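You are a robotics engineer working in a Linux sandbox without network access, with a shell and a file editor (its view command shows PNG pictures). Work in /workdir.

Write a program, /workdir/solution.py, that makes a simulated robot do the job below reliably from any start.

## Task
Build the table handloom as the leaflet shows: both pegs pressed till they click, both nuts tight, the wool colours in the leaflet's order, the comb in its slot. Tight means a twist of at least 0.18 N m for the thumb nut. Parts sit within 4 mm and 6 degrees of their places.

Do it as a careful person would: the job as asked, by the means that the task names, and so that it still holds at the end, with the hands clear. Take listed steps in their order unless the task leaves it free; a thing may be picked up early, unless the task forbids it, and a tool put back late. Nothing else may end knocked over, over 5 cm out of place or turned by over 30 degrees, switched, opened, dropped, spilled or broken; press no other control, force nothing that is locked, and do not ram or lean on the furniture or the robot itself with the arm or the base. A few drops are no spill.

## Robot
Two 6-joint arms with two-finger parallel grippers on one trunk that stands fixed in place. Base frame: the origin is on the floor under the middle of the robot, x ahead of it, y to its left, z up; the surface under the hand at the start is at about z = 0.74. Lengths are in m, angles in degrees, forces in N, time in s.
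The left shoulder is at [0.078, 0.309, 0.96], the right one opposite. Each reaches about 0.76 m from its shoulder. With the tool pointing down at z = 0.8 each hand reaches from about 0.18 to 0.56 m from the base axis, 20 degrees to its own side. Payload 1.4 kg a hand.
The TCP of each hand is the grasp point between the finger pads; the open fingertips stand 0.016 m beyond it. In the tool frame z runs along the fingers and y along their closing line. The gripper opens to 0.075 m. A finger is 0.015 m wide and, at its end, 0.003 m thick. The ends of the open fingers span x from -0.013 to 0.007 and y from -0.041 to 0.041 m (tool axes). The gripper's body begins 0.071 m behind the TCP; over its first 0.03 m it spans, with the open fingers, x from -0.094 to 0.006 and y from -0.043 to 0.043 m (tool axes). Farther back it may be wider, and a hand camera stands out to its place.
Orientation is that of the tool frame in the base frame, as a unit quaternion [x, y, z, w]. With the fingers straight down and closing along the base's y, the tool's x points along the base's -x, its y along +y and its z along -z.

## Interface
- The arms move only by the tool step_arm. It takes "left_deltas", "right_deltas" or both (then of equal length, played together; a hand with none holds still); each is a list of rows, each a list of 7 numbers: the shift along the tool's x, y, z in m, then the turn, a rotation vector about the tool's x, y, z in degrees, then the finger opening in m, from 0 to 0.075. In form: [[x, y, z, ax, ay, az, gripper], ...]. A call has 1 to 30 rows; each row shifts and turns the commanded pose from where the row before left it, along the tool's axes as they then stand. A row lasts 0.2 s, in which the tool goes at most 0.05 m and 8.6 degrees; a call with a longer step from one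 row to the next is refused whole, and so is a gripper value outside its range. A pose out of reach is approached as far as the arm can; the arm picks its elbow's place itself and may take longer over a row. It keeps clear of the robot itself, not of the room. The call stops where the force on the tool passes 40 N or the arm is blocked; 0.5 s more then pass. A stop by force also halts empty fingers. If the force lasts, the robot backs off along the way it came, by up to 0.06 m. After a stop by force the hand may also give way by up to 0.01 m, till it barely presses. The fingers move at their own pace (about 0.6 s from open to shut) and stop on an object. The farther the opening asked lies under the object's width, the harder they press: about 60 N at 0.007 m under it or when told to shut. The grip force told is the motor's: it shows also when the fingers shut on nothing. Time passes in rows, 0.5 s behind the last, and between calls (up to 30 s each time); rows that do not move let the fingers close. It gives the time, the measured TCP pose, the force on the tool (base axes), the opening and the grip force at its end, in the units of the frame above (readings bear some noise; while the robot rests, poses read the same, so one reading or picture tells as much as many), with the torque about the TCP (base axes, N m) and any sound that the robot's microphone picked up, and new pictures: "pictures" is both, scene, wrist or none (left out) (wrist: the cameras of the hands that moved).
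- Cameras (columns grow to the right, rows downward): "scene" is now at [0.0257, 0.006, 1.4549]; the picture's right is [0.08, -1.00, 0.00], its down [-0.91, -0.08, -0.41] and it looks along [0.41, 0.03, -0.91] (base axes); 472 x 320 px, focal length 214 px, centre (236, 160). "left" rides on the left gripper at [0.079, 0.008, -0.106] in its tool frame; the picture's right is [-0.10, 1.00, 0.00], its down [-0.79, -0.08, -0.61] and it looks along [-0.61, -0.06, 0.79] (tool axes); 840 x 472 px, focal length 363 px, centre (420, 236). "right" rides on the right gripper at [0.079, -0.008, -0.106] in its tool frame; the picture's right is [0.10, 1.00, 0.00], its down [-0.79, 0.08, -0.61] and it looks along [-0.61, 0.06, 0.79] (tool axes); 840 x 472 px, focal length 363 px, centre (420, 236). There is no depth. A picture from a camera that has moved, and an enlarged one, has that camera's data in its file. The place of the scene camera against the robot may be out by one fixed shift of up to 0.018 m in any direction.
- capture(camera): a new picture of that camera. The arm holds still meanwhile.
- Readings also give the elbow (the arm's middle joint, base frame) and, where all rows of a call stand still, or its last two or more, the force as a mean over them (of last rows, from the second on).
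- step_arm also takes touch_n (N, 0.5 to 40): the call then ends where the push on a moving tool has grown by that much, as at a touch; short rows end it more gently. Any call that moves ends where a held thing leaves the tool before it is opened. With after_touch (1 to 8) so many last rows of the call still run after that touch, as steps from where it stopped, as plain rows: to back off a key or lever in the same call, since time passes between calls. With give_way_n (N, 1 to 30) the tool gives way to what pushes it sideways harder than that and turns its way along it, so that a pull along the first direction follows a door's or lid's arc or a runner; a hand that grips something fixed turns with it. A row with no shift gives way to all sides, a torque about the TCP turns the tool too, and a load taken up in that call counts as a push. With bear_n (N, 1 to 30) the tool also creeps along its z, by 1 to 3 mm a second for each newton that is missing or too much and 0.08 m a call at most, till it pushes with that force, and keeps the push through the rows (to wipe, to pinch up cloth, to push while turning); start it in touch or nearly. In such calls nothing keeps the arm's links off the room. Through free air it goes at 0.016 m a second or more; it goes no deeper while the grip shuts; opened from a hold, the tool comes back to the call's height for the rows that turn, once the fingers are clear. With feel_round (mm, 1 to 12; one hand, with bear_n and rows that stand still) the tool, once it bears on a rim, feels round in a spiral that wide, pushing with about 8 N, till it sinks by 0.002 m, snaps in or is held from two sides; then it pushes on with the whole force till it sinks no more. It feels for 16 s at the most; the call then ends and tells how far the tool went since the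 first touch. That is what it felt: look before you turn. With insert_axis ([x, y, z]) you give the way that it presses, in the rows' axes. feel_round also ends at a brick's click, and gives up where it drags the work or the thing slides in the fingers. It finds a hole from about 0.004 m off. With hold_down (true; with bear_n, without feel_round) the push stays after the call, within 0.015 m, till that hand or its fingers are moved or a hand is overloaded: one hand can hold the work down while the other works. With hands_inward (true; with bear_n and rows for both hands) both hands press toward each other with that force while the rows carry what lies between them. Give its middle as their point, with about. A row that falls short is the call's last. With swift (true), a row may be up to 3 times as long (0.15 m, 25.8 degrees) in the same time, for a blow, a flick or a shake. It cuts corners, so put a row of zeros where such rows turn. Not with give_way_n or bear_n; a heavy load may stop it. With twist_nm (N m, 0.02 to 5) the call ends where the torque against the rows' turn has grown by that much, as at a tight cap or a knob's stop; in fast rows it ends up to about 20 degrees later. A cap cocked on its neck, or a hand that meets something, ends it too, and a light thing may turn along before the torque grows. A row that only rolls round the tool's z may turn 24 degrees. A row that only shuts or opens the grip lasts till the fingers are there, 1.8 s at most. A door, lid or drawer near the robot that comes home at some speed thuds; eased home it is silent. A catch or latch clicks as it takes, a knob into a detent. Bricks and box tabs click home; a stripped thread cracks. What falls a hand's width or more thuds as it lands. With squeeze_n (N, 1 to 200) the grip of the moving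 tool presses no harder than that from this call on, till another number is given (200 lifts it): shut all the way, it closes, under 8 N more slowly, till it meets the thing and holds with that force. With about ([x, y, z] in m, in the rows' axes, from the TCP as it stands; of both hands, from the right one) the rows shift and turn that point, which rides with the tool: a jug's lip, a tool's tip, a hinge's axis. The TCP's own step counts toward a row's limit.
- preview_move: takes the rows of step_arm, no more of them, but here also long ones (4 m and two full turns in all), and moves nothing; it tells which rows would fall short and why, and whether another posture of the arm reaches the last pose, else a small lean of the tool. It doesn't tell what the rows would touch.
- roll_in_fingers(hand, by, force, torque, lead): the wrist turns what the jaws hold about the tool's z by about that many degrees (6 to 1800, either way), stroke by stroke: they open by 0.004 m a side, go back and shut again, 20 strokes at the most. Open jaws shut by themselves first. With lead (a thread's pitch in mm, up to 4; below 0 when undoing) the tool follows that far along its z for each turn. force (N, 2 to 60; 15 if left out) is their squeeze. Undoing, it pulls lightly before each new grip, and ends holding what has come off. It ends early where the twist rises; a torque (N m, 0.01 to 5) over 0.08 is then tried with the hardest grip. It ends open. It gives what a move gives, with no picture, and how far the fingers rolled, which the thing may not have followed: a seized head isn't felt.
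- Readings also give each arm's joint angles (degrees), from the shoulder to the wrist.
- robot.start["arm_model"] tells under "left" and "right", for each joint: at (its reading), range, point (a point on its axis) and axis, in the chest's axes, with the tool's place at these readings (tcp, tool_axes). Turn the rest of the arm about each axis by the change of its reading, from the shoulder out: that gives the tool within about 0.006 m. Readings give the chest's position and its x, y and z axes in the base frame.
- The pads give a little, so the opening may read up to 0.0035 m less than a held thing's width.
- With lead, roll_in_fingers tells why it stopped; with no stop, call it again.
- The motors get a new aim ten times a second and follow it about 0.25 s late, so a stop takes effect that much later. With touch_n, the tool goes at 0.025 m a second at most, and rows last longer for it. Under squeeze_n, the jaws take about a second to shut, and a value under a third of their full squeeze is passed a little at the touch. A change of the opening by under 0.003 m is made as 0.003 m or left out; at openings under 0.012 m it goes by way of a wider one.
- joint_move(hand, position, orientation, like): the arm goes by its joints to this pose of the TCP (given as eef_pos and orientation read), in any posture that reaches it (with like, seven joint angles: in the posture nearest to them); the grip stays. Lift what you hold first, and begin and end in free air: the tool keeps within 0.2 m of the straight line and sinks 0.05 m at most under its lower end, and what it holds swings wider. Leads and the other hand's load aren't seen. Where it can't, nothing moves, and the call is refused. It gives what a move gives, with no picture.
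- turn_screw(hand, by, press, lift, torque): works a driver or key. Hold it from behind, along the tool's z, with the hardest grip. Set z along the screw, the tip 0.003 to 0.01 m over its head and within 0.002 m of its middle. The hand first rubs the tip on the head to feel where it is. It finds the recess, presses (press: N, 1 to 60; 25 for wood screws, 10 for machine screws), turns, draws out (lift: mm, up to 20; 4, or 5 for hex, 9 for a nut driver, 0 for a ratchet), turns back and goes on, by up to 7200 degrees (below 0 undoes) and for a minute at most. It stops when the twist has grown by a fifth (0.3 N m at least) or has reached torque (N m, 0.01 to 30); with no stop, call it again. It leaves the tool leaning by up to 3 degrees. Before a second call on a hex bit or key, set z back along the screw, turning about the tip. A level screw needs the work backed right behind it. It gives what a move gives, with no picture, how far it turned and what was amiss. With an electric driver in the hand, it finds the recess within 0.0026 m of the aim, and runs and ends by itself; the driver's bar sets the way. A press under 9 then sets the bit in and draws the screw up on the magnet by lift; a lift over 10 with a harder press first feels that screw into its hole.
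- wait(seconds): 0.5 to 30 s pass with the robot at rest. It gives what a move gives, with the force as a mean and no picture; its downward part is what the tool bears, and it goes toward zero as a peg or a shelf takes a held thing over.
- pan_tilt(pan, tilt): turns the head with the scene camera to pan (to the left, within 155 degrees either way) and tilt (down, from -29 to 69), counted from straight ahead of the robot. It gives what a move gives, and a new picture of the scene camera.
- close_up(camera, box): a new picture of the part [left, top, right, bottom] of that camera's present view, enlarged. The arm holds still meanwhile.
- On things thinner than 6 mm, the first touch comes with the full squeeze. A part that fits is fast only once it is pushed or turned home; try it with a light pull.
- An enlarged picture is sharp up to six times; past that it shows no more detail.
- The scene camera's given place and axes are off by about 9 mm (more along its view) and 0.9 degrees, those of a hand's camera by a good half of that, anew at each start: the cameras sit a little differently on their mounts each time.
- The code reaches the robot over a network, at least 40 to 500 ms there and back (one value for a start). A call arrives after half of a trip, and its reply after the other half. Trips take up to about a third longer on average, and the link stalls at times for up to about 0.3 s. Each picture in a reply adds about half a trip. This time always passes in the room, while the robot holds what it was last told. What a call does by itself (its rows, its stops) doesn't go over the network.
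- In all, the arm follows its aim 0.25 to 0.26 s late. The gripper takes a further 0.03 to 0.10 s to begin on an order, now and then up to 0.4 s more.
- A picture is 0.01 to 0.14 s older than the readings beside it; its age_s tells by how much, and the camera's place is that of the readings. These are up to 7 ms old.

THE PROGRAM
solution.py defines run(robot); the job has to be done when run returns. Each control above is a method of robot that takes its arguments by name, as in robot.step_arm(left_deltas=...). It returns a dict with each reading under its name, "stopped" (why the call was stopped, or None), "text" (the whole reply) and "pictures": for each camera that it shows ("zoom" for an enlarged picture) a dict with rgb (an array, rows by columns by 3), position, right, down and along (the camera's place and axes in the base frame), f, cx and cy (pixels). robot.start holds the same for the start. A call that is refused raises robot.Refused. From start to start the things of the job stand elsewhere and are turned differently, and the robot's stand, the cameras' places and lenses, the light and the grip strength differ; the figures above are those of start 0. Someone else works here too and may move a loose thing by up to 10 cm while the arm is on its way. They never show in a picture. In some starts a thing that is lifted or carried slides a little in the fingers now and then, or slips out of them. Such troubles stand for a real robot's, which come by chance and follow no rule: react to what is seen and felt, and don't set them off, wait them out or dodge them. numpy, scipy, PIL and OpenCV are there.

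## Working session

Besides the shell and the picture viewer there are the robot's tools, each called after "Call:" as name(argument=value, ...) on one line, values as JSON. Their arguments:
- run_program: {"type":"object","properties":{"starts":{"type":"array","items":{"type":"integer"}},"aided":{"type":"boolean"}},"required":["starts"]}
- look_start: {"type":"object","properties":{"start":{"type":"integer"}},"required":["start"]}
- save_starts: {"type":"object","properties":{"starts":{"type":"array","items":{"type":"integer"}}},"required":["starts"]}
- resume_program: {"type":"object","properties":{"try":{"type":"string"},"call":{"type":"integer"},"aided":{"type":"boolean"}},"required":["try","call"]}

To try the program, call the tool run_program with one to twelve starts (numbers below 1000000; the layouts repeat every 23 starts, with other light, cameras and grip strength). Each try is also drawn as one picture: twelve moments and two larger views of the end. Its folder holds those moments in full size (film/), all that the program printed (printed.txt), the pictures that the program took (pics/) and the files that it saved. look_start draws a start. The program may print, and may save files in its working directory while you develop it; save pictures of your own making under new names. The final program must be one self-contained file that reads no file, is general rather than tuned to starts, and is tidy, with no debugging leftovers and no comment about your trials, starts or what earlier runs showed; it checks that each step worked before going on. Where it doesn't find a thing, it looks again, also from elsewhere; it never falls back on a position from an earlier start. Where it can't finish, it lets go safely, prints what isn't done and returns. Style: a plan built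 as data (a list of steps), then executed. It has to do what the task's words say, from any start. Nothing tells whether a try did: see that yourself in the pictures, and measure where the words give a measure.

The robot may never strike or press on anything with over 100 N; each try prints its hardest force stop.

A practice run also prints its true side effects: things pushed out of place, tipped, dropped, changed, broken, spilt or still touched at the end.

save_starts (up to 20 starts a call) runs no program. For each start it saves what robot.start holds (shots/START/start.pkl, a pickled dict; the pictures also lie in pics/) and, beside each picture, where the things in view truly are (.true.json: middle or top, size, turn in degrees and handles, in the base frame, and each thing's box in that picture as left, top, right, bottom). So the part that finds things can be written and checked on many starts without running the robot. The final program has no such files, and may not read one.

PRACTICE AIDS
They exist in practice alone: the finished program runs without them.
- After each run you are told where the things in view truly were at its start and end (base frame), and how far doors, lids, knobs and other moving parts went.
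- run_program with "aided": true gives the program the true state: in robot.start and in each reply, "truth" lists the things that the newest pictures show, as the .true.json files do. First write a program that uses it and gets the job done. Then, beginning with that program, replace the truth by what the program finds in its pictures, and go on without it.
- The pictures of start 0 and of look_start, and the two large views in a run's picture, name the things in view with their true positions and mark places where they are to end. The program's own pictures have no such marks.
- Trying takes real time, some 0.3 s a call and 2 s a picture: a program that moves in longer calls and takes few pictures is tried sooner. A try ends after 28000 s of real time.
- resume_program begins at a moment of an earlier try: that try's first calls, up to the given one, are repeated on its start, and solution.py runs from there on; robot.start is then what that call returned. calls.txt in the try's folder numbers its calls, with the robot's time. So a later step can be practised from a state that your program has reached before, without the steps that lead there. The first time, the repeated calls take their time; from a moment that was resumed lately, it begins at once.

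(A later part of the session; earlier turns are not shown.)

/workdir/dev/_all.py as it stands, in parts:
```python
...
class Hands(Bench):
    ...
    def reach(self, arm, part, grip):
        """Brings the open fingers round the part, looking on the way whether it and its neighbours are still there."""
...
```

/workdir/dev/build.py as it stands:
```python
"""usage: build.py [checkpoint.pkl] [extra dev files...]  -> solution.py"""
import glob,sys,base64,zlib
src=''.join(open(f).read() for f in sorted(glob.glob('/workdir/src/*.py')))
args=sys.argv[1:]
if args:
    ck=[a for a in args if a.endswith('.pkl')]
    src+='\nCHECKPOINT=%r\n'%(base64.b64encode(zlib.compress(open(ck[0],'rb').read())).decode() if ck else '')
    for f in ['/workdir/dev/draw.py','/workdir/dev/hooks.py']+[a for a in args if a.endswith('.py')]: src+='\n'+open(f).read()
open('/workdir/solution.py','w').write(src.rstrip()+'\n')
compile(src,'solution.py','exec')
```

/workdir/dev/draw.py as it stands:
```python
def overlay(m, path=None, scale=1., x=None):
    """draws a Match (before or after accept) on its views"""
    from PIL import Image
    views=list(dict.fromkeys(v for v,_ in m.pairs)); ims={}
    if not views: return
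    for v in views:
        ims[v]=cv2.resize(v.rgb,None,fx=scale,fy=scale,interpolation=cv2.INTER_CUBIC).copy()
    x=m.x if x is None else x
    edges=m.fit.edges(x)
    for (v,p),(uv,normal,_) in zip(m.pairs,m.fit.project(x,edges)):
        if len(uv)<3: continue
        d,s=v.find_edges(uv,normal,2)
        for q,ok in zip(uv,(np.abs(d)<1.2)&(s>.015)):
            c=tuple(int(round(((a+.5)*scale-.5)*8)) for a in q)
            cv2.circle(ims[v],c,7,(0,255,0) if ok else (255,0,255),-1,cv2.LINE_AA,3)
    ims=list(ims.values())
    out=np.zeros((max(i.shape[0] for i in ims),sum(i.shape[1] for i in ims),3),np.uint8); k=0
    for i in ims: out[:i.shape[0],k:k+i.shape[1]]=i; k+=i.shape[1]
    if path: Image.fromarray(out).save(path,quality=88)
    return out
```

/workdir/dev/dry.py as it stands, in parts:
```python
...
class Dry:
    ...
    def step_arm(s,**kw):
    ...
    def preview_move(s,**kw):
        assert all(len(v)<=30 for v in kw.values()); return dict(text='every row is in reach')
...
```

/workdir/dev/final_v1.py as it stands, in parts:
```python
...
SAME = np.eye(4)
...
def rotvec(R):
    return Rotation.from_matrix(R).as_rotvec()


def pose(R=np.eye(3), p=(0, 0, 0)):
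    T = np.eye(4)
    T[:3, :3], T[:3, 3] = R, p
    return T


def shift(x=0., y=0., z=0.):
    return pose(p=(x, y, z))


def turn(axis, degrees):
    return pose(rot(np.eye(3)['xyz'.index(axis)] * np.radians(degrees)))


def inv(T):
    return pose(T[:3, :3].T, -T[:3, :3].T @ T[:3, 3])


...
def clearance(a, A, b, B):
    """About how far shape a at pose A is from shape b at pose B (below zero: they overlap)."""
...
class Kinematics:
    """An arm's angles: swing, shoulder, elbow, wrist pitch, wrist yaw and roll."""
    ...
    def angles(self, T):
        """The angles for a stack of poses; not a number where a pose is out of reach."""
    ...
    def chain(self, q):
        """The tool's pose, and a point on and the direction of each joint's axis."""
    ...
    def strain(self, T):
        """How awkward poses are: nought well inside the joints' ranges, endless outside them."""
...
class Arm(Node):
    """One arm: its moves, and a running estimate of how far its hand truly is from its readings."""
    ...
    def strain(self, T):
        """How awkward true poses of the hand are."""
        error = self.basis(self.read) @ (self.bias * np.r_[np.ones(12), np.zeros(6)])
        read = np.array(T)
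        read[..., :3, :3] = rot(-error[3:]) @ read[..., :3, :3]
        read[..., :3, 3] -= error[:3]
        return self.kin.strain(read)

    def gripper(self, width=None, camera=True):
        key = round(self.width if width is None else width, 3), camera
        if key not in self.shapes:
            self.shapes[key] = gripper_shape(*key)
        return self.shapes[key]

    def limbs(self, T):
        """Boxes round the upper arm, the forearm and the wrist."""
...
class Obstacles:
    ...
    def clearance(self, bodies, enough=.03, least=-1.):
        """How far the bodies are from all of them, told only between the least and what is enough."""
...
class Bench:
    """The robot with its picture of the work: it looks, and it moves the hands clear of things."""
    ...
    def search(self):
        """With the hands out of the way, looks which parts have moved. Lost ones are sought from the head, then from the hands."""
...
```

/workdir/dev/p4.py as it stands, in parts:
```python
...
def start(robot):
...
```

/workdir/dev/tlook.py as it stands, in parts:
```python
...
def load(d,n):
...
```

View /workdir/tmp_ev.png

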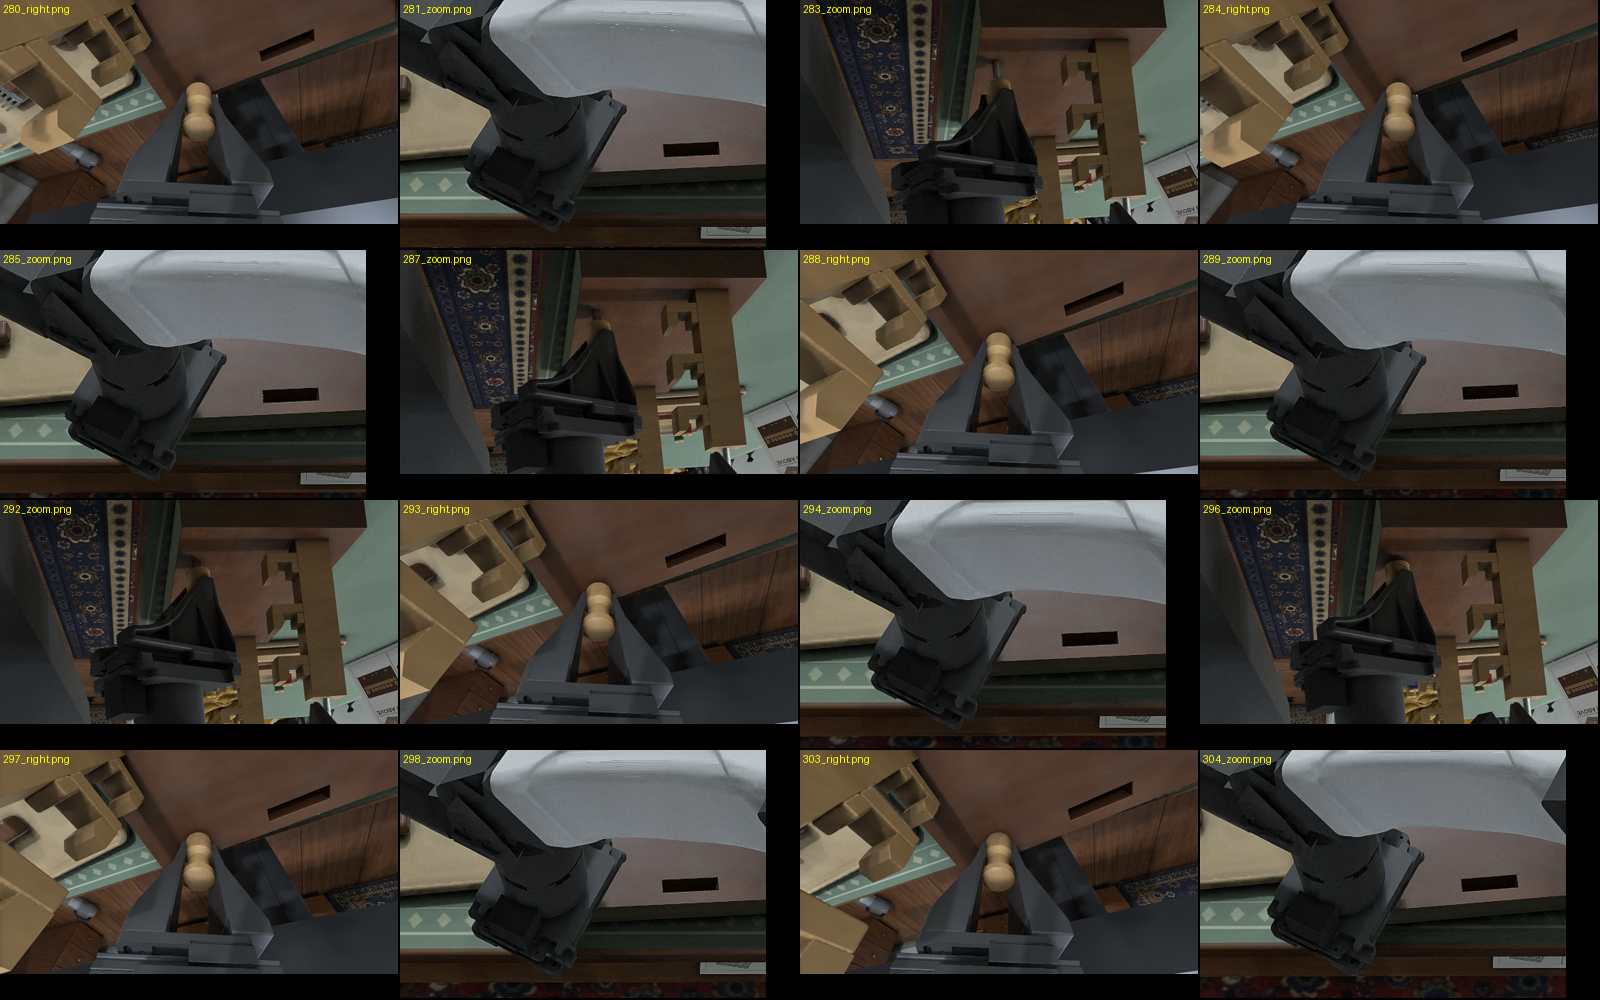

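```bash
cd /workdir && echo "LAST=7" > /tmp/last7.py && python dev/build.py dev/full.py /tmp/last7.py; sed -n 276,297p runs/057_start250164/calls.txt | tr '\n' ';'; ls -la runs/057_start250164/pics/{296,297,298,303,304}*.json; cat runs/057_start250164/pics/{293,297,303,313}_right.json
```

```text
276 421.5 s capture;277 421.7 s close_up;278 423.2 s step_arm;279 424.5 s step_arm;280 425.5 s step_arm;281 426.3 s step_arm;282 427.1 s step_arm;283 428.0 s step_arm;284 428.1 s close_up;285 428.2 s capture;286 428.4 s close_up;287 429.6 s close_up;288 429.7 s capture;289 429.8 s close_up;290 431.8 s step_arm;291 432.6 s step_arm;292 433.4 s step_arm;293 434.3 s step_arm;294 435.1 s step_arm;295 435.9 s step_arm;296 436.0 s close_up;297 436.1 s capture;-rw-r--r-- 1 agent agent 199 Jan  1  1970 runs/057_start250164/pics/296_zoom.json
-rw-r--r-- 1 agent agent 200 Jan  1  1970 runs/057_start250164/pics/297_right.json
-rw-r--r-- 1 agent agent 194 Jan  1  1970 runs/057_start250164/pics/298_zoom.json
-rw-r--r-- 1 agent agent 201 Jan  1  1970 runs/057_start250164/pics/303_right.json
-rw-r--r-- 1 agent agent 199 Jan  1  1970 runs/057_start250164/pics/304_zoom.json
{"position": [0.3571, 0.0386, 0.9277], "right": [-0.3179, -0.9449, -0.0786], "down": [-0.7753, 0.2114, 0.5953], "along": [-0.5459, 0.2501, -0.7996], "f": 363.4, "cx": 420.0, "cy": 236.0, "age_s": 0.038}{"position": [0.3564, 0.0397, 0.9208], "right": [-0.3175, -0.9457, -0.0684], "down": [-0.7698, 0.215, 0.601], "along": [-0.5537, 0.2435, -0.7963], "f": 363.4, "cx": 420.0, "cy": 236.0, "age_s": 0.043}{"position": [0.3562, 0.038, 0.9128], "right": [-0.3093, -0.9506, -0.0287], "down": [-0.7397, 0.2214, 0.6356], "along": [-0.5977, 0.2177, -0.7715], "f": 363.4, "cx": 420.0, "cy": 236.0, "age_s": 0.037}{"position": [0.3526, 0.0355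, 0.9128], "right": [-0.2818, -0.9591, -0.0264], "down": [-0.7419, 0.2003, 0.6399], "along": [-0.6085, 0.2, -0.768], "f": 363.4, "cx": 420.0, "cy": 236.0, "age_s": 0.03}
```

Call:
run_program(starts=[250164], aided=true)

```text
start 250164: the program ran to its end; ended at 514 s after 358 calls; force stops 0; side effects: none; picture: runs/058_start250164/film.png
truly, at the start (base frame, m): loom base middle [0.572, -0.033, 0.767], turned -92.0 degrees; warp beam middle [0.463, -0.275, 0.757], turned 6.0 degrees; red heddle rod middle [0.469, -0.321, 0.754], turned 6.0 degrees; warp beam middle [0.474, -0.368, 0.757], turned 6.0 degrees; loom upright middle [0.518, 0.365, 0.754], turned -80.0 degrees; loom upright middle [0.527, 0.277, 0.754], turned -80.0 degrees; bobbin rail middle [0.5, 0.178, 0.766], turned 6.0 degrees; red wool bobbin middle [0.584, -0.409, 0.764], turned -84.0 degrees; blue wool bobbin middle [0.425, -0.427, 0.764], turned -84.0 degrees; cream wool bobbin middle [0.512, -0.478, 0.764], turned -84.0 degrees; green wool bobbin middle [0.591, -0.469, 0.764], turned -84.0 degrees; yellow wool bobbin middle [0.432, -0.488, 0.764], turned -84.0 degrees; black wool bobbin middle [0.505, -0.418, 0.764], turned -84.0 degrees; small beating comb middle [0.362, 0.255, 0.755], turned -174.0 degrees; warping peg middle [0.346, -0.436, 0.77], turned -84.0 degrees; thumb nut middle [0.337, 0.356, 0.755], turned -84.0 degrees
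truly, at the end (base frame, m): loom base middle [0.362, -0.03, 0.767], turned -87.0 degrees; warp beam middle [0.463, -0.275, 0.757], turned 6.0 degrees; red heddle rod middle [0.469, -0.321, 0.754], turned 6.0 degrees; warp beam middle [0.474, -0.368, 0.757], turned 6.0 degrees; loom upright middle [0.389, -0.139, 0.843], turned -87.0 degrees; loom upright middle [0.378, 0.081, 0.843], turned -87.0 degrees; bobbin rail middle [0.5, 0.178, 0.766], turned 6.0 degrees; red wool bobbin middle [0.584, -0.409, 0.764], turned -84.0 degrees; blue wool bobbin middle [0.425, -0.427, 0.764], turned -84.0 degrees; cream wool bobbin middle [0.512, -0.478, 0.764], turned -84.0 degrees; green wool bobbin middle [0.591, -0.469, 0.764], turned -84.0 degrees; yellow wool bobbin middle [0.432, -0.488, 0.764], turned -84.0 degrees; black wool bobbin middle [0.505, -0.418, 0.764], turned -84.0 degrees; small beating comb middle [0.362, 0.255, 0.755], turned -174.0 degrees; warping peg middle [0.298, 0.052, 0.8], turned -5.0 degrees; thumb nut middle [0.337, 0.356, 0.755], turned -84.0 degrees
calls 358 real 396 troubles []
```

```bash
cd /workdir && cp dev/final_v1.py solution.py; grep -nE 'STEP|confirm|!!!' runs/058_start250164/log.txt | cut -c1-250
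```

```text
1:[0] ##### STEP 0 ('take_stock',)
5:[11] ##### STEP 1 ('know_hands',)
15:[26] ##### STEP 2 ('draw_base',)
31:[64] ##### STEP 3 ('stand_upright', 1)
74:[156]    confirm ('upright', 1) True [ 0.2  0.  -0.6 -0.2 -0.  -0.2]
76:[156] ##### STEP 4 ('stand_upright', -1)
116:[239]    confirm ('upright', -1) True [-0.3  0.  -0.5 -0.1  0.   0. ]
118:[239] ##### STEP 5 ('press_peg', 1)
152:[297]    confirm ('peg', 1) True [ 0.   0.2  0.2  0.1 -0.1 -0. ]
154:[297] ##### STEP 6 ('press_peg', -1)
190:[358]    confirm ('peg', -1) True [-0.1 -0.1  0.3 -0.1 -0.1 -0. ]
```

```bash
cd /workdir && sed -n 238,301p runs/057_start250164/calls.txt | awk '{printf "%s:%s:%s ",$1,$2,substr($4,1,4)}'; echo; python - <<'E'
import glob,os,json
d='runs/057_start250164'
num=lambda f:int(os.path.basename(f).split('_')[0])
fs=sorted(glob.glob(d+'/pics/*.json'),key=num)[3:]
calls=[l.split() for l in open(d+'/calls.txt') if l.split()[3] in('capture','close_up','pan_tilt')]
for f,c in zip(fs,calls):
    if 270<=num(f)<=345 and 'right' in f: j=json.load(open(f)); print(os.path.basename(f),c[0],j['position'],j['along'])
E
./lg 058 252 298 | cut -c1-170 | head -50
```

```text
238:388.1:clos 239:389.6:step 240:389.7:clos 241:389.9:capt 242:390.0:clos 243:390.5:clos 244:390.7:capt 245:390.8:clos 246:392.0:step 247:392.1:clos 248:392.3:capt 249:392.4:clos 250:394.4:step 251:394.5:clos 252:394.7:capt 253:394.8:clos 254:396.7:step 255:398.1:step 256:398.2:clos 257:398.3:capt 258:398.4:clos 259:400.5:step 260:400.6:clos 261:400.7:capt 262:400.8:clos 263:402.9:step 264:403.7:step 265:405.1:step 266:406.9:step 267:406.9:capt 268:407.1:clos 269:408.5:prev 270:413.7:step 271:413.8:prev 272:415.2:step 273:415.9:prev 274:421.3:step 275:421.4:clos 276:421.5:capt 277:421.7:clos 278:423.2:step 279:424.5:step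 280:425.5:step 281:426.3:step 282:427.1:step 283:428.0:step 284:428.1:clos 285:428.2:capt 286:428.4:clos 287:429.6:clos 288:429.7:capt 289:429.8:clos 290:431.8:step 291:432.6:step 292:433.4:step 293:434.3:step 294:435.1:step 295:435.9:step 296:436.0:clos 297:436.1:capt 298:436.3:clos 299:438.0:step 300:439.4:step 301:440.6:step 
272_right.json 237 [0.3568, 0.036, 0.9602] [-0.5409, 0.2452, -0.8045]
277_right.json 241 [0.3579, 0.039, 0.9457] [-0.5399, 0.2484, -0.8043]
280_right.json 244 [0.3579, 0.0389, 0.9457] [-0.5399, 0.2483, -0.8044]
284_right.json 248 [0.3578, 0.0384, 0.9402] [-0.5445, 0.2502, -0.8005]
288_right.json 252 [0.3576, 0.0389, 0.9322] [-0.5434, 0.2507, -0.8012]
293_right.json 257 [0.3571, 0.0386, 0.9277] [-0.5459, 0.2501, -0.7996]
297_right.json 261 [0.3564, 0.0397, 0.9208] [-0.5537, 0.2435, -0.7963]
303_right.json 267 [0.3562, 0.038, 0.9128] [-0.5977, 0.2177, -0.7715]
313_right.json 276 [0.3526, 0.0355, 0.9128] [-0.6085, 0.2, -0.768]
322_right.json 285 [0.3499, 0.0362, 0.9449] [-0.5515, 0.2087, -0.8077]
325_right.json 288 [0.3498, 0.0362, 0.9451] [-0.5513, 0.209, -0.8077]
335_right.json 297 [0.3441, 0.0406, 0.9489] [-0.5142, 0.1948, -0.8353]
343_right.json 305 [0.3269, -0.4931, 0.9137] [0.2979, 0.52, -0.8005]
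[253] look 253 ['right'] OK 0.90 | r:peg=80/0.82
[265] look 265 ['left', 'right', 'scene'] OK 0.89 | l:base=211/0.98 l:peg=26/0.92 r:base=107/0.95 r:peg=80/0.90
[265]    offset peg [ 1.  -2.7 41.3 -0.1 -0.9 -0.5]
[269] look 269 ['left', 'right', 'scene'] OK 0.89 | l:base=174/0.97 l:peg=25/0.80 r:base=87/0.99 r:peg=80/0.88
[269]    offset peg [-0.1  0.3 26.2 -0.1 -0.   0.3]
[272] look 272 ['left', 'right', 'scene'] OK 0.90 | l:base=174/0.99 l:peg=25/0.72 r:base=87/0.99 r:peg=80/0.88
[272]    offset peg [-0.1  0.4 26.2 -0.1 -0.1  0.3]
[277] look 277 ['left', 'right', 'scene'] OK 0.91 | l:base=152/0.99 l:peg=24/0.92 r:base=82/0.98 r:peg=80/0.88
[277]    offset peg [-0.2  0.2 22.1 -0.  -0.   0.2]
[281] look 281 ['left', 'right', 'scene'] OK 0.91 | l:base=133/0.98 l:peg=24/1.00 r:base=78/0.97 r:peg=80/0.91
[281]    offset peg [ 0.2  0.1 14.   0.1 -0.1  0. ]
[286] look 286 ['left', 'right', 'scene'] OK 0.90 | l:base=111/0.98 l:peg=24/1.00 r:base=75/0.97 r:peg=80/0.91
[286]    offset peg [ 0.1  0.1  6.5 -0.1  0.1 -0.2]
[290] look 290 ['left', 'right', 'scene'] OK 0.91 | l:base=106/1.00 l:peg=24/1.00 r:base=75/0.97 r:peg=80/0.89
[290]    offset peg [ 0.1  0.1  5.1  0.2  0.1 -0.1]
[291]   call 291 step_arm {} | heard: snap
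[297] look 297 ['left', 'right', 'scene'] OK 0.93 | l:base=150/1.00 l:peg=116/0.97 r:base=74/1.00 r:nut=15/0.47 r:peg=129/0.95
[297]    confirm ('peg', 1) True [ 0.   0.2  0.2  0.1 -0.1 -0. ]
[297] === checkpoint s06 real 328s cpu 77s
[297] ##### STEP 6 ('press_peg', -1)
```

```bash
cd /workdir && cat > solution.py <<'E'
def run(robot):
    print(robot.start.get('stopped'), '|', robot.start['text'][:1200])
E
```

```text
(no output)
```

Call:
resume_program(try="057_start250164", call=263, aided=true)

```text
start 250164: the program ran to its end; ended at 403 s after 0 calls; force stops 0; side effects: loom peg0 is still touched; picture: runs/059_start250164/film.png
truly, at the start (base frame, m): loom base middle [0.572, -0.033, 0.767], turned -92.0 degrees; warp beam middle [0.463, -0.275, 0.757], turned 6.0 degrees; red heddle rod middle [0.469, -0.321, 0.754], turned 6.0 degrees; warp beam middle [0.474, -0.368, 0.757], turned 6.0 degrees; loom upright middle [0.518, 0.365, 0.754], turned -80.0 degrees; loom upright middle [0.527, 0.277, 0.754], turned -80.0 degrees; bobbin rail middle [0.5, 0.178, 0.766], turned 6.0 degrees; red wool bobbin middle [0.584, -0.409, 0.764], turned -84.0 degrees; blue wool bobbin middle [0.425, -0.427, 0.764], turned -84.0 degrees; cream wool bobbin middle [0.512, -0.478, 0.764], turned -84.0 degrees; green wool bobbin middle [0.591, -0.469, 0.764], turned -84.0 degrees; yellow wool bobbin middle [0.432, -0.488, 0.764], turned -84.0 degrees; black wool bobbin middle [0.505, -0.418, 0.764], turned -84.0 degrees; small beating comb middle [0.362, 0.255, 0.755], turned -174.0 degrees; warping peg middle [0.346, -0.436, 0.77], turned -84.0 degrees; thumb nut middle [0.337, 0.356, 0.755], turned -84.0 degrees
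truly, at the end (base frame, m): loom base middle [0.36, -0.031, 0.767], turned -87.0 degrees; red heddle rod middle [0.469, -0.321, 0.754], turned 6.0 degrees; warp beam middle [0.474, -0.368, 0.757], turned 6.0 degrees; loom upright middle [0.386, -0.14, 0.843], turned -87.0 degrees; loom upright middle [0.376, 0.079, 0.843], turned -87.0 degrees; bobbin rail middle [0.5, 0.178, 0.766], turned 6.0 degrees; red wool bobbin middle [0.584, -0.409, 0.764], turned -84.0 degrees; blue wool bobbin middle [0.425, -0.427, 0.764], turned -84.0 degrees; cream wool bobbin middle [0.512, -0.478, 0.764], turned -84.0 degrees; green wool bobbin middle [0.591, -0.469, 0.764], turned -84.0 degrees; yellow wool bobbin middle [0.432, -0.488, 0.764], turned -84.0 degrees; black wool bobbin middle [0.505, -0.418, 0.764], turned -84.0 degrees; small beating comb middle [0.362, 0.255, 0.755], turned -174.0 degrees; warping peg middle [0.296, 0.051, 0.8], turned 9.0 degrees; thumb nut middle [0.337, 0.356, 0.755], turned -84.0 degrees; warping peg middle [0.353, -0.497, 0.77], turned -84.0 degrees
None | clock: 402.9
left_eef_pos: [0.2448, 0.2518, 0.9616]
left_orientation: [0.542, 0.729, -0.291, 0.302]
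left_ft_force: [0.0, 0.8, 0.3]
left_torque: [0.02, -0.02, 0.03]
left_gripper_width: 0.0751
left_grasp_force: 0.1
left_joint angles: [-15.9, -17.4, 0.0, 129.3, 75.7, 40.9, -92.7]
left_elbow: [0.004, 0.2839, 1.2118]
right_eef_pos: [0.2832, 0.0723, 0.8068]
right_orientation: [0.977, -0.209, 0.008, -0.032]
right_ft_force: [1.0, 1.6, 15.5]
right_torque: [0.0, 0.06, 0.01]
right_gripper_width: 0.0204
right_grasp_force: 60.2
right_joint angles: [64.9, 40.2, 0.0, 90.6, 45.3, 90.1, -90.9]
right_elbow: [0.1409, -0.1271, 1.162]
right hand out of reach, approached as far as the arm can: row 5 (row 5: the arm would meet the robot's body; short by 0.006 m and 1.0 degrees)
right joints allow a turn about the tool's z of: [220.0, -20.0]
chest position: [-0.0, -0.0, 0.9597]
chest axes: [[1.0, 0.0, 0.0001], [0.0, 1.0, 0.0], [-0.0001, 0.0, 1.0]]
head pan, tilt: [0.1, 58.1]
heard: snap
```

```bash
cd /workdir && cp dev/final_v1.py solution.py
```

```text
(no output)
```

```bash
cd /workdir && grep -h -c "robot's body" runs/0[345]*/log.txt | paste -sd+ | bc; ls runs/0[345]*/log.txt | wc -l; grep -H "robot's body" runs/0[345]*/log.txt | cut -c1-260 | head -12; sed -n '/^class Station/,$p' src/65_grips.py
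```

```text
69
runs/031_start10/log.txt:[250]   call 250 step_arm {} | left hand out of reach, approached as far as the arm can: row 17 (row 17: the arm would meet the robot's body; short by 0.004 m and 0.0 degrees)
runs/031_start10/log.txt:[250] !!! TROUBLE Trouble("the left arm was stopped: out of reach, approached as far as the arm can: row 17 (row 17: the arm would meet the robot's body; short by 0.004 m and 0.0 degrees)") check:1444 <- watch:1325 <- placing:1911 <- _
runs/031_start10/log.txt:[259]   call 259 step_arm {} | left hand out of reach, approached as far as the arm can: row 17 (row 17: the arm would meet the robot's body; short by 0.003 m and 1.0 degrees)
runs/031_start10/log.txt:[259] !!! TROUBLE Trouble("the left arm was stopped: out of reach, approached as far as the arm can: row 17 (row 17: the arm would meet the robot's body; short by 0.003 m and 1.0 degrees)") check:1444 <- watch:1325 <- placing:1911 <- _
runs/031_start10/log.txt:[269]   call 269 step_arm {} | left hand out of reach, approached as far as the arm can: row 9 (row 9: the arm would meet the robot's body; short by 0.003 m and 1.0 degrees)
runs/031_start10/log.txt:[269] !!! TROUBLE Trouble("the left arm was stopped: out of reach, approached as far as the arm can: row 9 (row 9: the arm would meet the robot's body; short by 0.003 m and 1.0 degrees)") check:1444 <- watch:1325 <- placing:1911 <- __e
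runs/031_start10/log.txt:[279]   call 279 step_arm {} | left hand out of reach, approached as far as the arm can: row 13 (row 13: the arm would meet the robot's body; short by 0.003 m and 0.0 degrees)
runs/031_start10/log.txt:[279] !!! TROUBLE Trouble("the left arm was stopped: out of reach, approached as far as the arm can: row 13 (row 13: the arm would meet the robot's body; short by 0.003 m and 0.0 degrees)") check:1444 <- watch:1325 <- placing:1911 <- _
runs/031_start10/log.txt:[288]   call 288 step_arm {} | left hand out of reach, approached as far as the arm can: row 19 (row 19: the arm would meet the robot's body; short by 0.005 m and 1.0 degrees)
runs/031_start10/log.txt:[288] !!! TROUBLE Trouble("the left arm was stopped: out of reach, approached as far as the arm can: row 19 (row 19: the arm would meet the robot's body; short by 0.005 m and 1.0 degrees)") check:1444 <- watch:1325 <- placing:1911 <- _
runs/031_start10/log.txt:[298]   call 298 step_arm {} | left hand out of reach, approached as far as the arm can: row 25 (row 25: the arm would meet the robot's body; short by 0.003 m and 2.0 degrees)
runs/031_start10/log.txt:[298] !!! TROUBLE Trouble("the left arm was stopped: out of reach, approached as far as the arm can: row 25 (row 25: the arm would meet the robot's body; short by 0.003 m and 2.0 degrees)") check:1444 <- watch:1325 <- placing:1911 <- _
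class Station:
    """Where a hand takes or leaves a part: the poses the part may have there, and the moves it makes from there.

    The fingers need that much play round the part, and 'upright' is the cost of a level hand.
    """

    def __init__(self, bench, part, poses, way, play, upright=0.):
        self.part, self.poses, self.way, self.play, self.upright = part, np.array(poses), way, play, upright
        self.rooms = {}
        self.obstacles = Obstacles(bench.fixtures(part))

    def costs(self, arm, grips):
        """How awkward each grip is for the arm, at each pose."""
        T = self.poses @ grips.G[:, None]
        cost = np.where(T[..., 2, 2] < .3, self.upright * (1 + T[..., 2, 2]), np.inf)
        for W, M in [(SAME, SAME), (SAME, shift(z=-BACK))] + [(W, SAME) for W in self.way]:
            good = np.isfinite(cost)
            cost[good] += arm.strain(W @ T[good] @ M) / 2
        good, skin = np.isfinite(cost), arm.gripper(.075).skin
        skin = skin[skin[:, 2] < -.05]
        skin = np.c_[skin, np.ones(len(skin))][ConvexHull(skin).vertices]
        cost[good] += np.where((T[good][:, 2] @ skin.T).min(1) < TABLE + .022, np.inf, 0)
        return cost

    def crowding(self, arm, grip, k):
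        """How hemmed in the hand is with that grip, at the k-th pose: endless if it would touch something."""
        G, width = grip.G[0], grip.widths[0]
        T = self.poses[k] @ G
        key = arm, (T.round(4) + 0).tobytes(), width
        if key not in self.rooms:
            hand = arm.gripper(min(width + self.play, .075))
            room = .012 if arm.held is self.part or clearance(arm.gripper(width + .006), G, self.part.shape, SAME) > 0 else 0
            for U in [T, T @ shift(z=-BACK / 2), T @ shift(z=-BACK)] + [W @ T for W in self.way]:
                if room > .001:
                    room = self.obstacles.clearance([(hand, U)] + arm.limbs(U)[1:], room, .001)
            self.rooms[key] = (1 - room / .012) ** 2 if room > .001 else np.inf
        return self.rooms[key]

    def ranked(self, arm, grips, costs=None, limit=np.inf):
        """The grips that work here, about the best first: cost, grip and the number of the pose."""
        costs = self.costs(arm, grips) + grips.costs[:, None] if costs is None else costs
        for flat in np.argsort(costs, None)[:min((costs < limit).sum(), 1500)]:
            i, k = np.unravel_index(flat, costs.shape)
            crowding = self.crowding(arm, grips[i], k)
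            if crowding < np.inf:
                yield costs[i, k], crowding, grips[i], k

    def best(self, arm, grips, before=None, limit=np.inf):
        """The best of the grips here, and at the station before if there is one: cost, grip and the number of the pose."""
        costs, best = None, (limit, None, None)
        if before:
            first = before.costs(arm, grips)[:, 0] + grips.costs
            good = np.flatnonzero(np.isfinite(first))
            grips = grips[good]
            costs = self.costs(arm, grips) + first[good, None]
        for cost, crowding, grip, k in self.ranked(arm, grips, costs, limit):
            if cost >= best[0]:
                break
            cost += crowding + (before.crowding(arm, grip, 0) if before else 0)
            if cost < best[0]:
                best = cost, grip, k
        return best

bash: bc: command not found
```

```bash
cd /workdir && grep -c "robot's body" runs/0[345]*/log.txt | grep -v ':0' | tr '\n' ' '; echo; grep -H "robot's body" runs/0[45]*/log.txt runs/03[5-9]*/log.txt | grep -v TROUBLE | cut -c1-200 | head -12; python - <<'E'
import numpy as np,pickle,glob,re,json
S={}; exec(open('/workdir/dev/final_v1.py').read(),S); globals().update(S)
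st=pickle.load(open(sorted(glob.glob('/workdir/shots/*/start.pkl'))[0],'rb'))
k=Kinematics(st['arm_model']['right'],np.array(st['chest position']))
T=pose(Rotation.from_quat([0.977,-0.209,0.008,-0.032]).as_matrix(),(0.2832,0.0723,0.8068))
q=k.angles(T); print(np.degrees(q),np.degrees(k.limits).round()); print(k.chain(q)[1].round(3),k.strain(T))
class R: start=st
a=Arm(R,'right')
print([round(clearance(s,U,Bench.TRUNK,SAME),3) for s,U in [(a.gripper(.02),T)]+a.limbs(T)])
E
```

```text
runs/031_start10/log.txt:20 runs/031_start11/log.txt:2 runs/031_start29/log.txt:24 runs/031_start3/log.txt:16 runs/031_start6/log.txt:6 runs/031_start8/log.txt:34 
[ 6.49004551e+01  4.03356577e+01  9.04972642e+01  4.53858670e+01
 -6.67073081e-02 -9.09522856e+01] [[-148.  173.]
 [ -88.  118.]
 [   2.  175.]
 [ -88.   88.]
 [ -88.   88.]
 [-118.  118.]]
[[ 0.06  -0.3    0.96 ]
 [ 0.068 -0.282  0.96 ]
 [ 0.141 -0.127  1.161]
 [ 0.236  0.076  1.047]
 [ 0.238  0.08   0.973]
 [ 0.238  0.08   0.973]] 0.0
[np.float64(0.017), np.float64(-0.031), 0.03, 0.03, 0.03]
```

```bash
cd /workdir && cat > solution.py <<'E'
import re
def run(robot):
    for dz in (0, 0, -.004, -.004, -.004, -.004, -.004, -.004):
        r = robot.step_arm(right_deltas=[[0, 0, dz, 0, 0, 0, 0.], [0, 0, 0, 0, 0, 0, 0.]])
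        print(dz, r['right_eef_pos'], r['right_ft_force'], r['right_torque'], r['stopped'], re.findall('out of reach.*|heard.*', r['text']))
E
```

```text
(no output)
```

Call:
resume_program(try="057_start250164", call=263, aided=true)

```text
start 250164: the program ran to its end; ended at 411 s after 8 calls; force stops 0; side effects: loom peg0 is still touched; picture: runs/060_start250164/film.png
truly, at the start (base frame, m): loom base middle [0.572, -0.033, 0.767], turned -92.0 degrees; warp beam middle [0.463, -0.275, 0.757], turned 6.0 degrees; red heddle rod middle [0.469, -0.321, 0.754], turned 6.0 degrees; warp beam middle [0.474, -0.368, 0.757], turned 6.0 degrees; loom upright middle [0.518, 0.365, 0.754], turned -80.0 degrees; loom upright middle [0.527, 0.277, 0.754], turned -80.0 degrees; bobbin rail middle [0.5, 0.178, 0.766], turned 6.0 degrees; red wool bobbin middle [0.584, -0.409, 0.764], turned -84.0 degrees; blue wool bobbin middle [0.425, -0.427, 0.764], turned -84.0 degrees; cream wool bobbin middle [0.512, -0.478, 0.764], turned -84.0 degrees; green wool bobbin middle [0.591, -0.469, 0.764], turned -84.0 degrees; yellow wool bobbin middle [0.432, -0.488, 0.764], turned -84.0 degrees; black wool bobbin middle [0.505, -0.418, 0.764], turned -84.0 degrees; small beating comb middle [0.362, 0.255, 0.755], turned -174.0 degrees; warping peg middle [0.346, -0.436, 0.77], turned -84.0 degrees; thumb nut middle [0.337, 0.356, 0.755], turned -84.0 degrees
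truly, at the end (base frame, m): loom base middle [0.36, -0.031, 0.767], turned -87.0 degrees; warp beam middle [0.463, -0.275, 0.757], turned 6.0 degrees; red heddle rod middle [0.469, -0.321, 0.754], turned 6.0 degrees; warp beam middle [0.474, -0.368, 0.757], turned 6.0 degrees; loom upright middle [0.386, -0.14, 0.843], turned -87.0 degrees; loom upright middle [0.376, 0.079, 0.843], turned -87.0 degrees; bobbin rail middle [0.5, 0.178, 0.766], turned 6.0 degrees; red wool bobbin middle [0.584, -0.409, 0.764], turned -84.0 degrees; blue wool bobbin middle [0.425, -0.427, 0.764], turned -84.0 degrees; cream wool bobbin middle [0.512, -0.478, 0.764], turned -84.0 degrees; green wool bobbin middle [0.591, -0.469, 0.764], turned -84.0 degrees; yellow wool bobbin middle [0.432, -0.488, 0.764], turned -84.0 degrees; black wool bobbin middle [0.505, -0.418, 0.764], turned -84.0 degrees; small beating comb middle [0.362, 0.255, 0.755], turned -174.0 degrees; warping peg middle [0.296, 0.051, 0.8], turned 9.0 degrees; thumb nut middle [0.337, 0.356, 0.755], turned -84.0 degrees
0 [0.2832, 0.0722, 0.8068] [1.0, 0.7, 16.4] [-0.01, 0.06, 0.01] None []
0 [0.2832, 0.0722, 0.8068] [1.0, 1.3, 15.5] [0.01, 0.07, -0.04] None []
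-0.004 [0.2838, 0.0716, 0.8073] [0.3, 0.8, 13.1] [-0.01, 0.03, -0.03] None []
-0.004 [0.284, 0.0715, 0.8075] [1.1, 2.0, 11.8] [0.01, -0.04, -0.02] None []
-0.004 [0.2843, 0.0713, 0.8077] [0.7, 2.0, 9.6] [0.03, -0.09, -0.01] None []
-0.004 [0.2844, 0.0712, 0.8081] [0.9, 1.5, 6.9] [0.05, -0.08, -0.02] None []
-0.004 [0.2848, 0.071, 0.8085] [-0.2, 2.6, 5.7] [0.05, -0.15, -0.08] None []
-0.004 [0.2843, 0.0713, 0.8085] [1.2, 1.9, 3.4] [0.02, -0.09, 0.0] None []
```

```bash
cd /workdir && cp dev/final_v1.py solution.py; cat dev/hooks.py | head -70
```

```text
# ================================================================ development hooks
import pickle, base64, zlib, time, os, sys, traceback
np.set_printoptions(precision=1,suppress=True,linewidth=200)
MM=np.array([1e3,1e3,1e3,57.3,57.3,57.3])
class Counter:
    def __init__(s,robot,n=0): s.r,s.n,s.start,s.Refused=robot,n,robot.start,robot.Refused; s.truth={}
    def __getattr__(s,k):
        if k.startswith('__'): raise AttributeError(k)
        f=getattr(s.r,k)
        def call(*a,**kw):
            s.n+=1
            try: r=f(*a,**kw)
            except s.Refused as e:
                log('REFUSED',k,str(e)[:300]); raise
            opts={a:b for a,b in kw.items() if 'deltas' not in a and a!='box'}
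            if k in('step_arm','roll_in_fingers') and (opts or r['stopped']) or 'out of reach' in r['text'] and k=='step_arm' or 'sound' in r['text'] or 'heard' in r['text']:
                log('  call',s.n,k,opts,'|',' / '.join(l for l in r['text'].split('\n') if not l.startswith(('left_','right_','left joints','right joints','chest','head pan','pictures','clock')))[:400])
            s.last=r
            return r
        return call
ROBOT=None; LOG=None; T00=time.time()
def log(*a):
    global LOG
    if LOG is None: LOG=open('log.txt','w')
    print('[%d]'%(ROBOT.n if ROBOT else 0),*a,file=LOG,flush=True)
class Pk(pickle.Pickler):
    def persistent_id(s,o):
        if isinstance(o,Counter): return 'robot'
        if isinstance(o,Shape):
            for k,v in SHAPES.items():
                if v is o: return 'shape:'+k
        if isinstance(o,type) and globals().get(o.__name__) is o: return 'class:'+o.__name__
class Unpk(pickle.Unpickler):
    def persistent_load(s,i): return ROBOT if i=='robot' else SHAPES[i[6:]] if i.startswith('shape:') else globals()[i[6:]]
def checkpoint(bench,tag,say=1):
    for a in bench.arms: a.shapes={}
    for l in [a.lens for a in bench.arms]+[bench.head]:
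        if l: l.frame.rgb=None; l.frame.cache={}
    sv,gr,job=bench.survey,bench.grips,bench.job; bench.survey=bench.grips=bench.job=None
    with open('ck_%03d_%s.pkl'%(ROBOT.n,tag),'wb') as f: Pk(f).dump((ROBOT.n,bench))
    bench.survey,bench.grips,bench.job=sv,gr,job
    if say: log('=== checkpoint',tag,'real %.0fs cpu %.0fs'%(time.time()-T00,time.process_time()))
def restore(robot):
    global ROBOT
    ROBOT=Counter(robot)
    if not CHECKPOINT: return None
    import io
    ROBOT.n,bench=Unpk(io.BytesIO(zlib.decompress(base64.b64decode(CHECKPOINT)))).load()
    bench.grips={kind: Grips.at(p) for kind,p in PINCHES.items()}
    return bench
_look=Bench.look
def look(self,views,*wanted,least=.5):
    before={n:n.rel for n in self.arms+self.known}
    name='%03d'%ROBOT.n
    if SAVE_VIEWS:
        pickle.dump([dict(png=cv2.imencode('.png',v.rgb)[1],f=v.f,c=v.c,lens=v.lens.name) for v in views],open('v%s.pkl'%name,'wb')); checkpoint(self,'look',0)
    m=self.match(views,wanted); ok=m.merit>least and all(m.sees(p) for p in wanted)
    if m.pairs: overlay(m,'o%s.jpg'%name)
    if ok: m.accept()
    log('look',name,[v.lens.name for v in views],'OK' if ok else 'FAILED','%.2f'%m.merit,'|',' '.join('%s:%s=%d/%.2f'%(v.lens.name[0],p.name.split()[0],*q) for (v,p),q in zip(m.pairs,m.quality) if q[0]>=15 and (p in wanted or p.carrier or p is self.base or q[1]<.7)))
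    if ok: log('     ',' '.join('%s%s'%(getattr(n,'side',None) or n.name.split()[0],gap(T,n.rel)*MM) for n,T in before.items() if n in m.nodes and (n in wanted or n in self.arms or n.carrier or n is self.base)))
    return m if ok else None
Bench.look=look
SAVE_VIEWS=True

def lg(arm,tag=''):
    log('   ',tag,arm.side,'read-aim',gap(arm.aim,arm.read)*MM,'F',arm.force,'w %.1f'%(arm.width*1e3))
```

```bash
cd /workdir && cat > solution.py <<'E'
import re
def run(robot):
    for dzs in ((-.008, 0), (.004, .004, .004, .004, 0, 0), (-.008, 0), (.004, .004, .004, .004, -.004, -.004, 0)):
        r = robot.step_arm(right_deltas=[[0, 0, dz, 0, 0, 0, 0.] for dz in dzs])
        print(dzs, r['clock'], r['right_eef_pos'], r['right_ft_force'], r['stopped'], re.findall('out of reach.*|heard.*', r['text']))
E
```

```text
(no output)
```

Call:
resume_program(try="057_start250164", call=263, aided=true)

```text
start 250164: the program ran to its end; ended at 408 s after 4 calls; force stops 0; side effects: loom peg0 is still touched; picture: runs/061_start250164/film.png
truly, at the start (base frame, m): loom base middle [0.572, -0.033, 0.767], turned -92.0 degrees; warp beam middle [0.463, -0.275, 0.757], turned 6.0 degrees; red heddle rod middle [0.469, -0.321, 0.754], turned 6.0 degrees; warp beam middle [0.474, -0.368, 0.757], turned 6.0 degrees; loom upright middle [0.518, 0.365, 0.754], turned -80.0 degrees; loom upright middle [0.527, 0.277, 0.754], turned -80.0 degrees; bobbin rail middle [0.5, 0.178, 0.766], turned 6.0 degrees; red wool bobbin middle [0.584, -0.409, 0.764], turned -84.0 degrees; blue wool bobbin middle [0.425, -0.427, 0.764], turned -84.0 degrees; cream wool bobbin middle [0.512, -0.478, 0.764], turned -84.0 degrees; green wool bobbin middle [0.591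, -0.469, 0.764], turned -84.0 degrees; yellow wool bobbin middle [0.432, -0.488, 0.764], turned -84.0 degrees; black wool bobbin middle [0.505, -0.418, 0.764], turned -84.0 degrees; small beating comb middle [0.362, 0.255, 0.755], turned -174.0 degrees; warping peg middle [0.346, -0.436, 0.77], turned -84.0 degrees; thumb nut middle [0.337, 0.356, 0.755], turned -84.0 degrees
truly, at the end (base frame, m): loom base middle [0.36, -0.031, 0.767], turned -87.0 degrees; warp beam middle [0.463, -0.275, 0.757], turned 6.0 degrees; red heddle rod middle [0.469, -0.321, 0.754], turned 6.0 degrees; warp beam middle [0.474, -0.368, 0.757], turned 6.0 degrees; loom upright middle [0.386, -0.14, 0.843], turned -87.0 degrees; loom upright middle [0.376, 0.079, 0.843], turned -87.0 degrees; bobbin rail middle [0.5, 0.178, 0.766], turned 6.0 degrees; red wool bobbin middle [0.584, -0.409, 0.764], turned -84.0 degrees; blue wool bobbin middle [0.425, -0.427, 0.764], turned -84.0 degrees; cream wool bobbin middle [0.512, -0.478, 0.764], turned -84.0 degrees; green wool bobbin middle [0.591, -0.469, 0.764], turned -84.0 degrees; yellow wool bobbin middle [0.432, -0.488, 0.764], turned -84.0 degrees; black wool bobbin middle [0.505, -0.418, 0.764], turned -84.0 degrees; small beating comb middle [0.362, 0.255, 0.755], turned -174.0 degrees; warping peg middle [0.296, 0.051, 0.8], turned 9.0 degrees; thumb nut middle [0.337, 0.356, 0.755], turned -84.0 degrees
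(-0.008, 0) 403.9 [0.2835, 0.0719, 0.8073] [0.5, 1.8, 11.4] None []
(0.004, 0.004, 0.004, 0.004, 0, 0) 405.2 [0.283, 0.0725, 0.8066] [-0.1, -0.4, 15.4] None ["out of reach, approached as far as the arm can: row 4 (row 4: the arm would meet the robot's body; short by 0.004 m and 0.0 degrees)"]
(-0.008, 0) 406.2 [0.2837, 0.0716, 0.8074] [0.1, 1.4, 11.9] None []
(0.004, 0.004, 0.004, 0.004, -0.004, -0.004, 0) 408.2 [0.2838, 0.0716, 0.807] [0.1, 1.1, 15.5] None []
```

```bash
cd /workdir && cp dev/final_v1.py solution.py; grep -h "out of reach" runs/0*/log.txt | grep -v TROUBLE | grep -o "out of reach.*" | sed 's/[0-9.]\+/N/g' | sort | uniq -c | sort -rn | head -8 | cut -c1-260
```

```text
     55 out of reach, approached as far as the arm can: row N (row N: the arm would meet the robot's body; short by N m and N degrees)
     10 out of reach, approached as far as the arm can: row N (row N: the arm would meet the robot's body; short by N m and N degrees)") check:N <- travel:N <- recover:N <- recover:N
      1 out of reach, approached as far as the arm can: row N (row N: the arm would meet the other arm; short by N m and N degrees)
      1 out of reach, approached as far as the arm can: row N (row N: the arm can't take that pose from this posture; short by N m and N degrees)
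```

```bash
cd /workdir && cat dev/final_v1.py > solution.py && cat >> solution.py <<'E'

def run(robot):
    s = robot.start
    T = pose(Rotation.from_quat(s['right_orientation']).as_matrix(), s['right_eef_pos'])
    robot.step_arm(right_deltas=[[0, 0, -.008, 0, 0, 0, 0.]] * 3)
    def row(A, B):
        D = inv(A) @ B
        return [float(v) for v in (*D[:3, 3], *np.degrees(rotvec(D[:3, :3])), 0.)]
    for dx, dy, roll in ((0, 0, 0), (.01, 0, 0), (.02, 0, 0), (-.01, 0, 0), (0, -.02, 0), (0, .02, 0), (0, -.06, 0), (0, 0, 30), (0, 0, 90)):
        P = [shift(dx, dy, .03) @ T @ turn('z', roll)]
        P += [shift(z=-.004 * k) @ P[0] for k in range(1, 26)]
        r = robot.preview_move(right_deltas=list(map(row, [T] + P, P)))
        m = re.search(r'fall short: rows? (\d+).{0,60}', r['text'])
        print(dx, dy, roll, m and (4 * (int(m[1]) - 1) - 30, m[0][-45:]))
E
```

```text
(no output)
```

Call:
resume_program(try="057_start250164", call=263, aided=true)

```text
start 250164: the program ran to its end; ended at 405 s after 10 calls; force stops 0; side effects: loom peg0 is still touched; picture: runs/062_start250164/film.png
truly, at the start (base frame, m): loom base middle [0.572, -0.033, 0.767], turned -92.0 degrees; warp beam middle [0.463, -0.275, 0.757], turned 6.0 degrees; red heddle rod middle [0.469, -0.321, 0.754], turned 6.0 degrees; warp beam middle [0.474, -0.368, 0.757], turned 6.0 degrees; loom upright middle [0.518, 0.365, 0.754], turned -80.0 degrees; loom upright middle [0.527, 0.277, 0.754], turned -80.0 degrees; bobbin rail middle [0.5, 0.178, 0.766], turned 6.0 degrees; red wool bobbin middle [0.584, -0.409, 0.764], turned -84.0 degrees; blue wool bobbin middle [0.425, -0.427, 0.764], turned -84.0 degrees; cream wool bobbin middle [0.512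, -0.478, 0.764], turned -84.0 degrees; green wool bobbin middle [0.591, -0.469, 0.764], turned -84.0 degrees; yellow wool bobbin middle [0.432, -0.488, 0.764], turned -84.0 degrees; black wool bobbin middle [0.505, -0.418, 0.764], turned -84.0 degrees; small beating comb middle [0.362, 0.255, 0.755], turned -174.0 degrees; warping peg middle [0.346, -0.436, 0.77], turned -84.0 degrees; thumb nut middle [0.337, 0.356, 0.755], turned -84.0 degrees
truly, at the end (base frame, m): loom base middle [0.36, -0.031, 0.767], turned -87.0 degrees; warp beam middle [0.463, -0.275, 0.757], turned 6.0 degrees; red heddle rod middle [0.469, -0.321, 0.754], turned 6.0 degrees; warp beam middle [0.474, -0.368, 0.757], turned 6.0 degrees; loom upright middle [0.386, -0.14, 0.843], turned -87.0 degrees; loom upright middle [0.376, 0.079, 0.843], turned -87.0 degrees; bobbin rail middle [0.5, 0.178, 0.766], turned 6.0 degrees; red wool bobbin middle [0.584, -0.409, 0.764], turned -84.0 degrees; blue wool bobbin middle [0.425, -0.427, 0.764], turned -84.0 degrees; cream wool bobbin middle [0.512, -0.478, 0.764], turned -84.0 degrees; green wool bobbin middle [0.591, -0.469, 0.764], turned -84.0 degrees; yellow wool bobbin middle [0.432, -0.488, 0.764], turned -84.0 degrees; black wool bobbin middle [0.505, -0.418, 0.764], turned -84.0 degrees; small beating comb middle [0.362, 0.255, 0.755], turned -174.0 degrees; warping peg middle [0.296, 0.051, 0.8], turned 9.0 degrees; thumb nut middle [0.337, 0.356, 0.755], turned -84.0 degrees
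0 0 0 (26, '1, 22, 23, 25 (row 15: the arm would meet the')
0.01 0 0 None
0.02 0 0 None
-0.01 0 0 (-6, ' 12, 13, 14, 15, 16, 17, 18, 19, 20, 21, 22, ')
0 -0.02 0 (26, '2, 23, 25 (row 15: the arm would meet the rob')
0 0.02 0 (26, '1, 22, 23, 25 (row 15: the arm would meet the')
0 -0.06 0 (22, '8, 19, 20, 21, 22, 23, 24, 25, 26 (row 14: th')
0 0 30 None
0 0 90 None
```

```bash
cd /workdir && cp dev/final_v1.py solution.py
```

```text
(no output)
```

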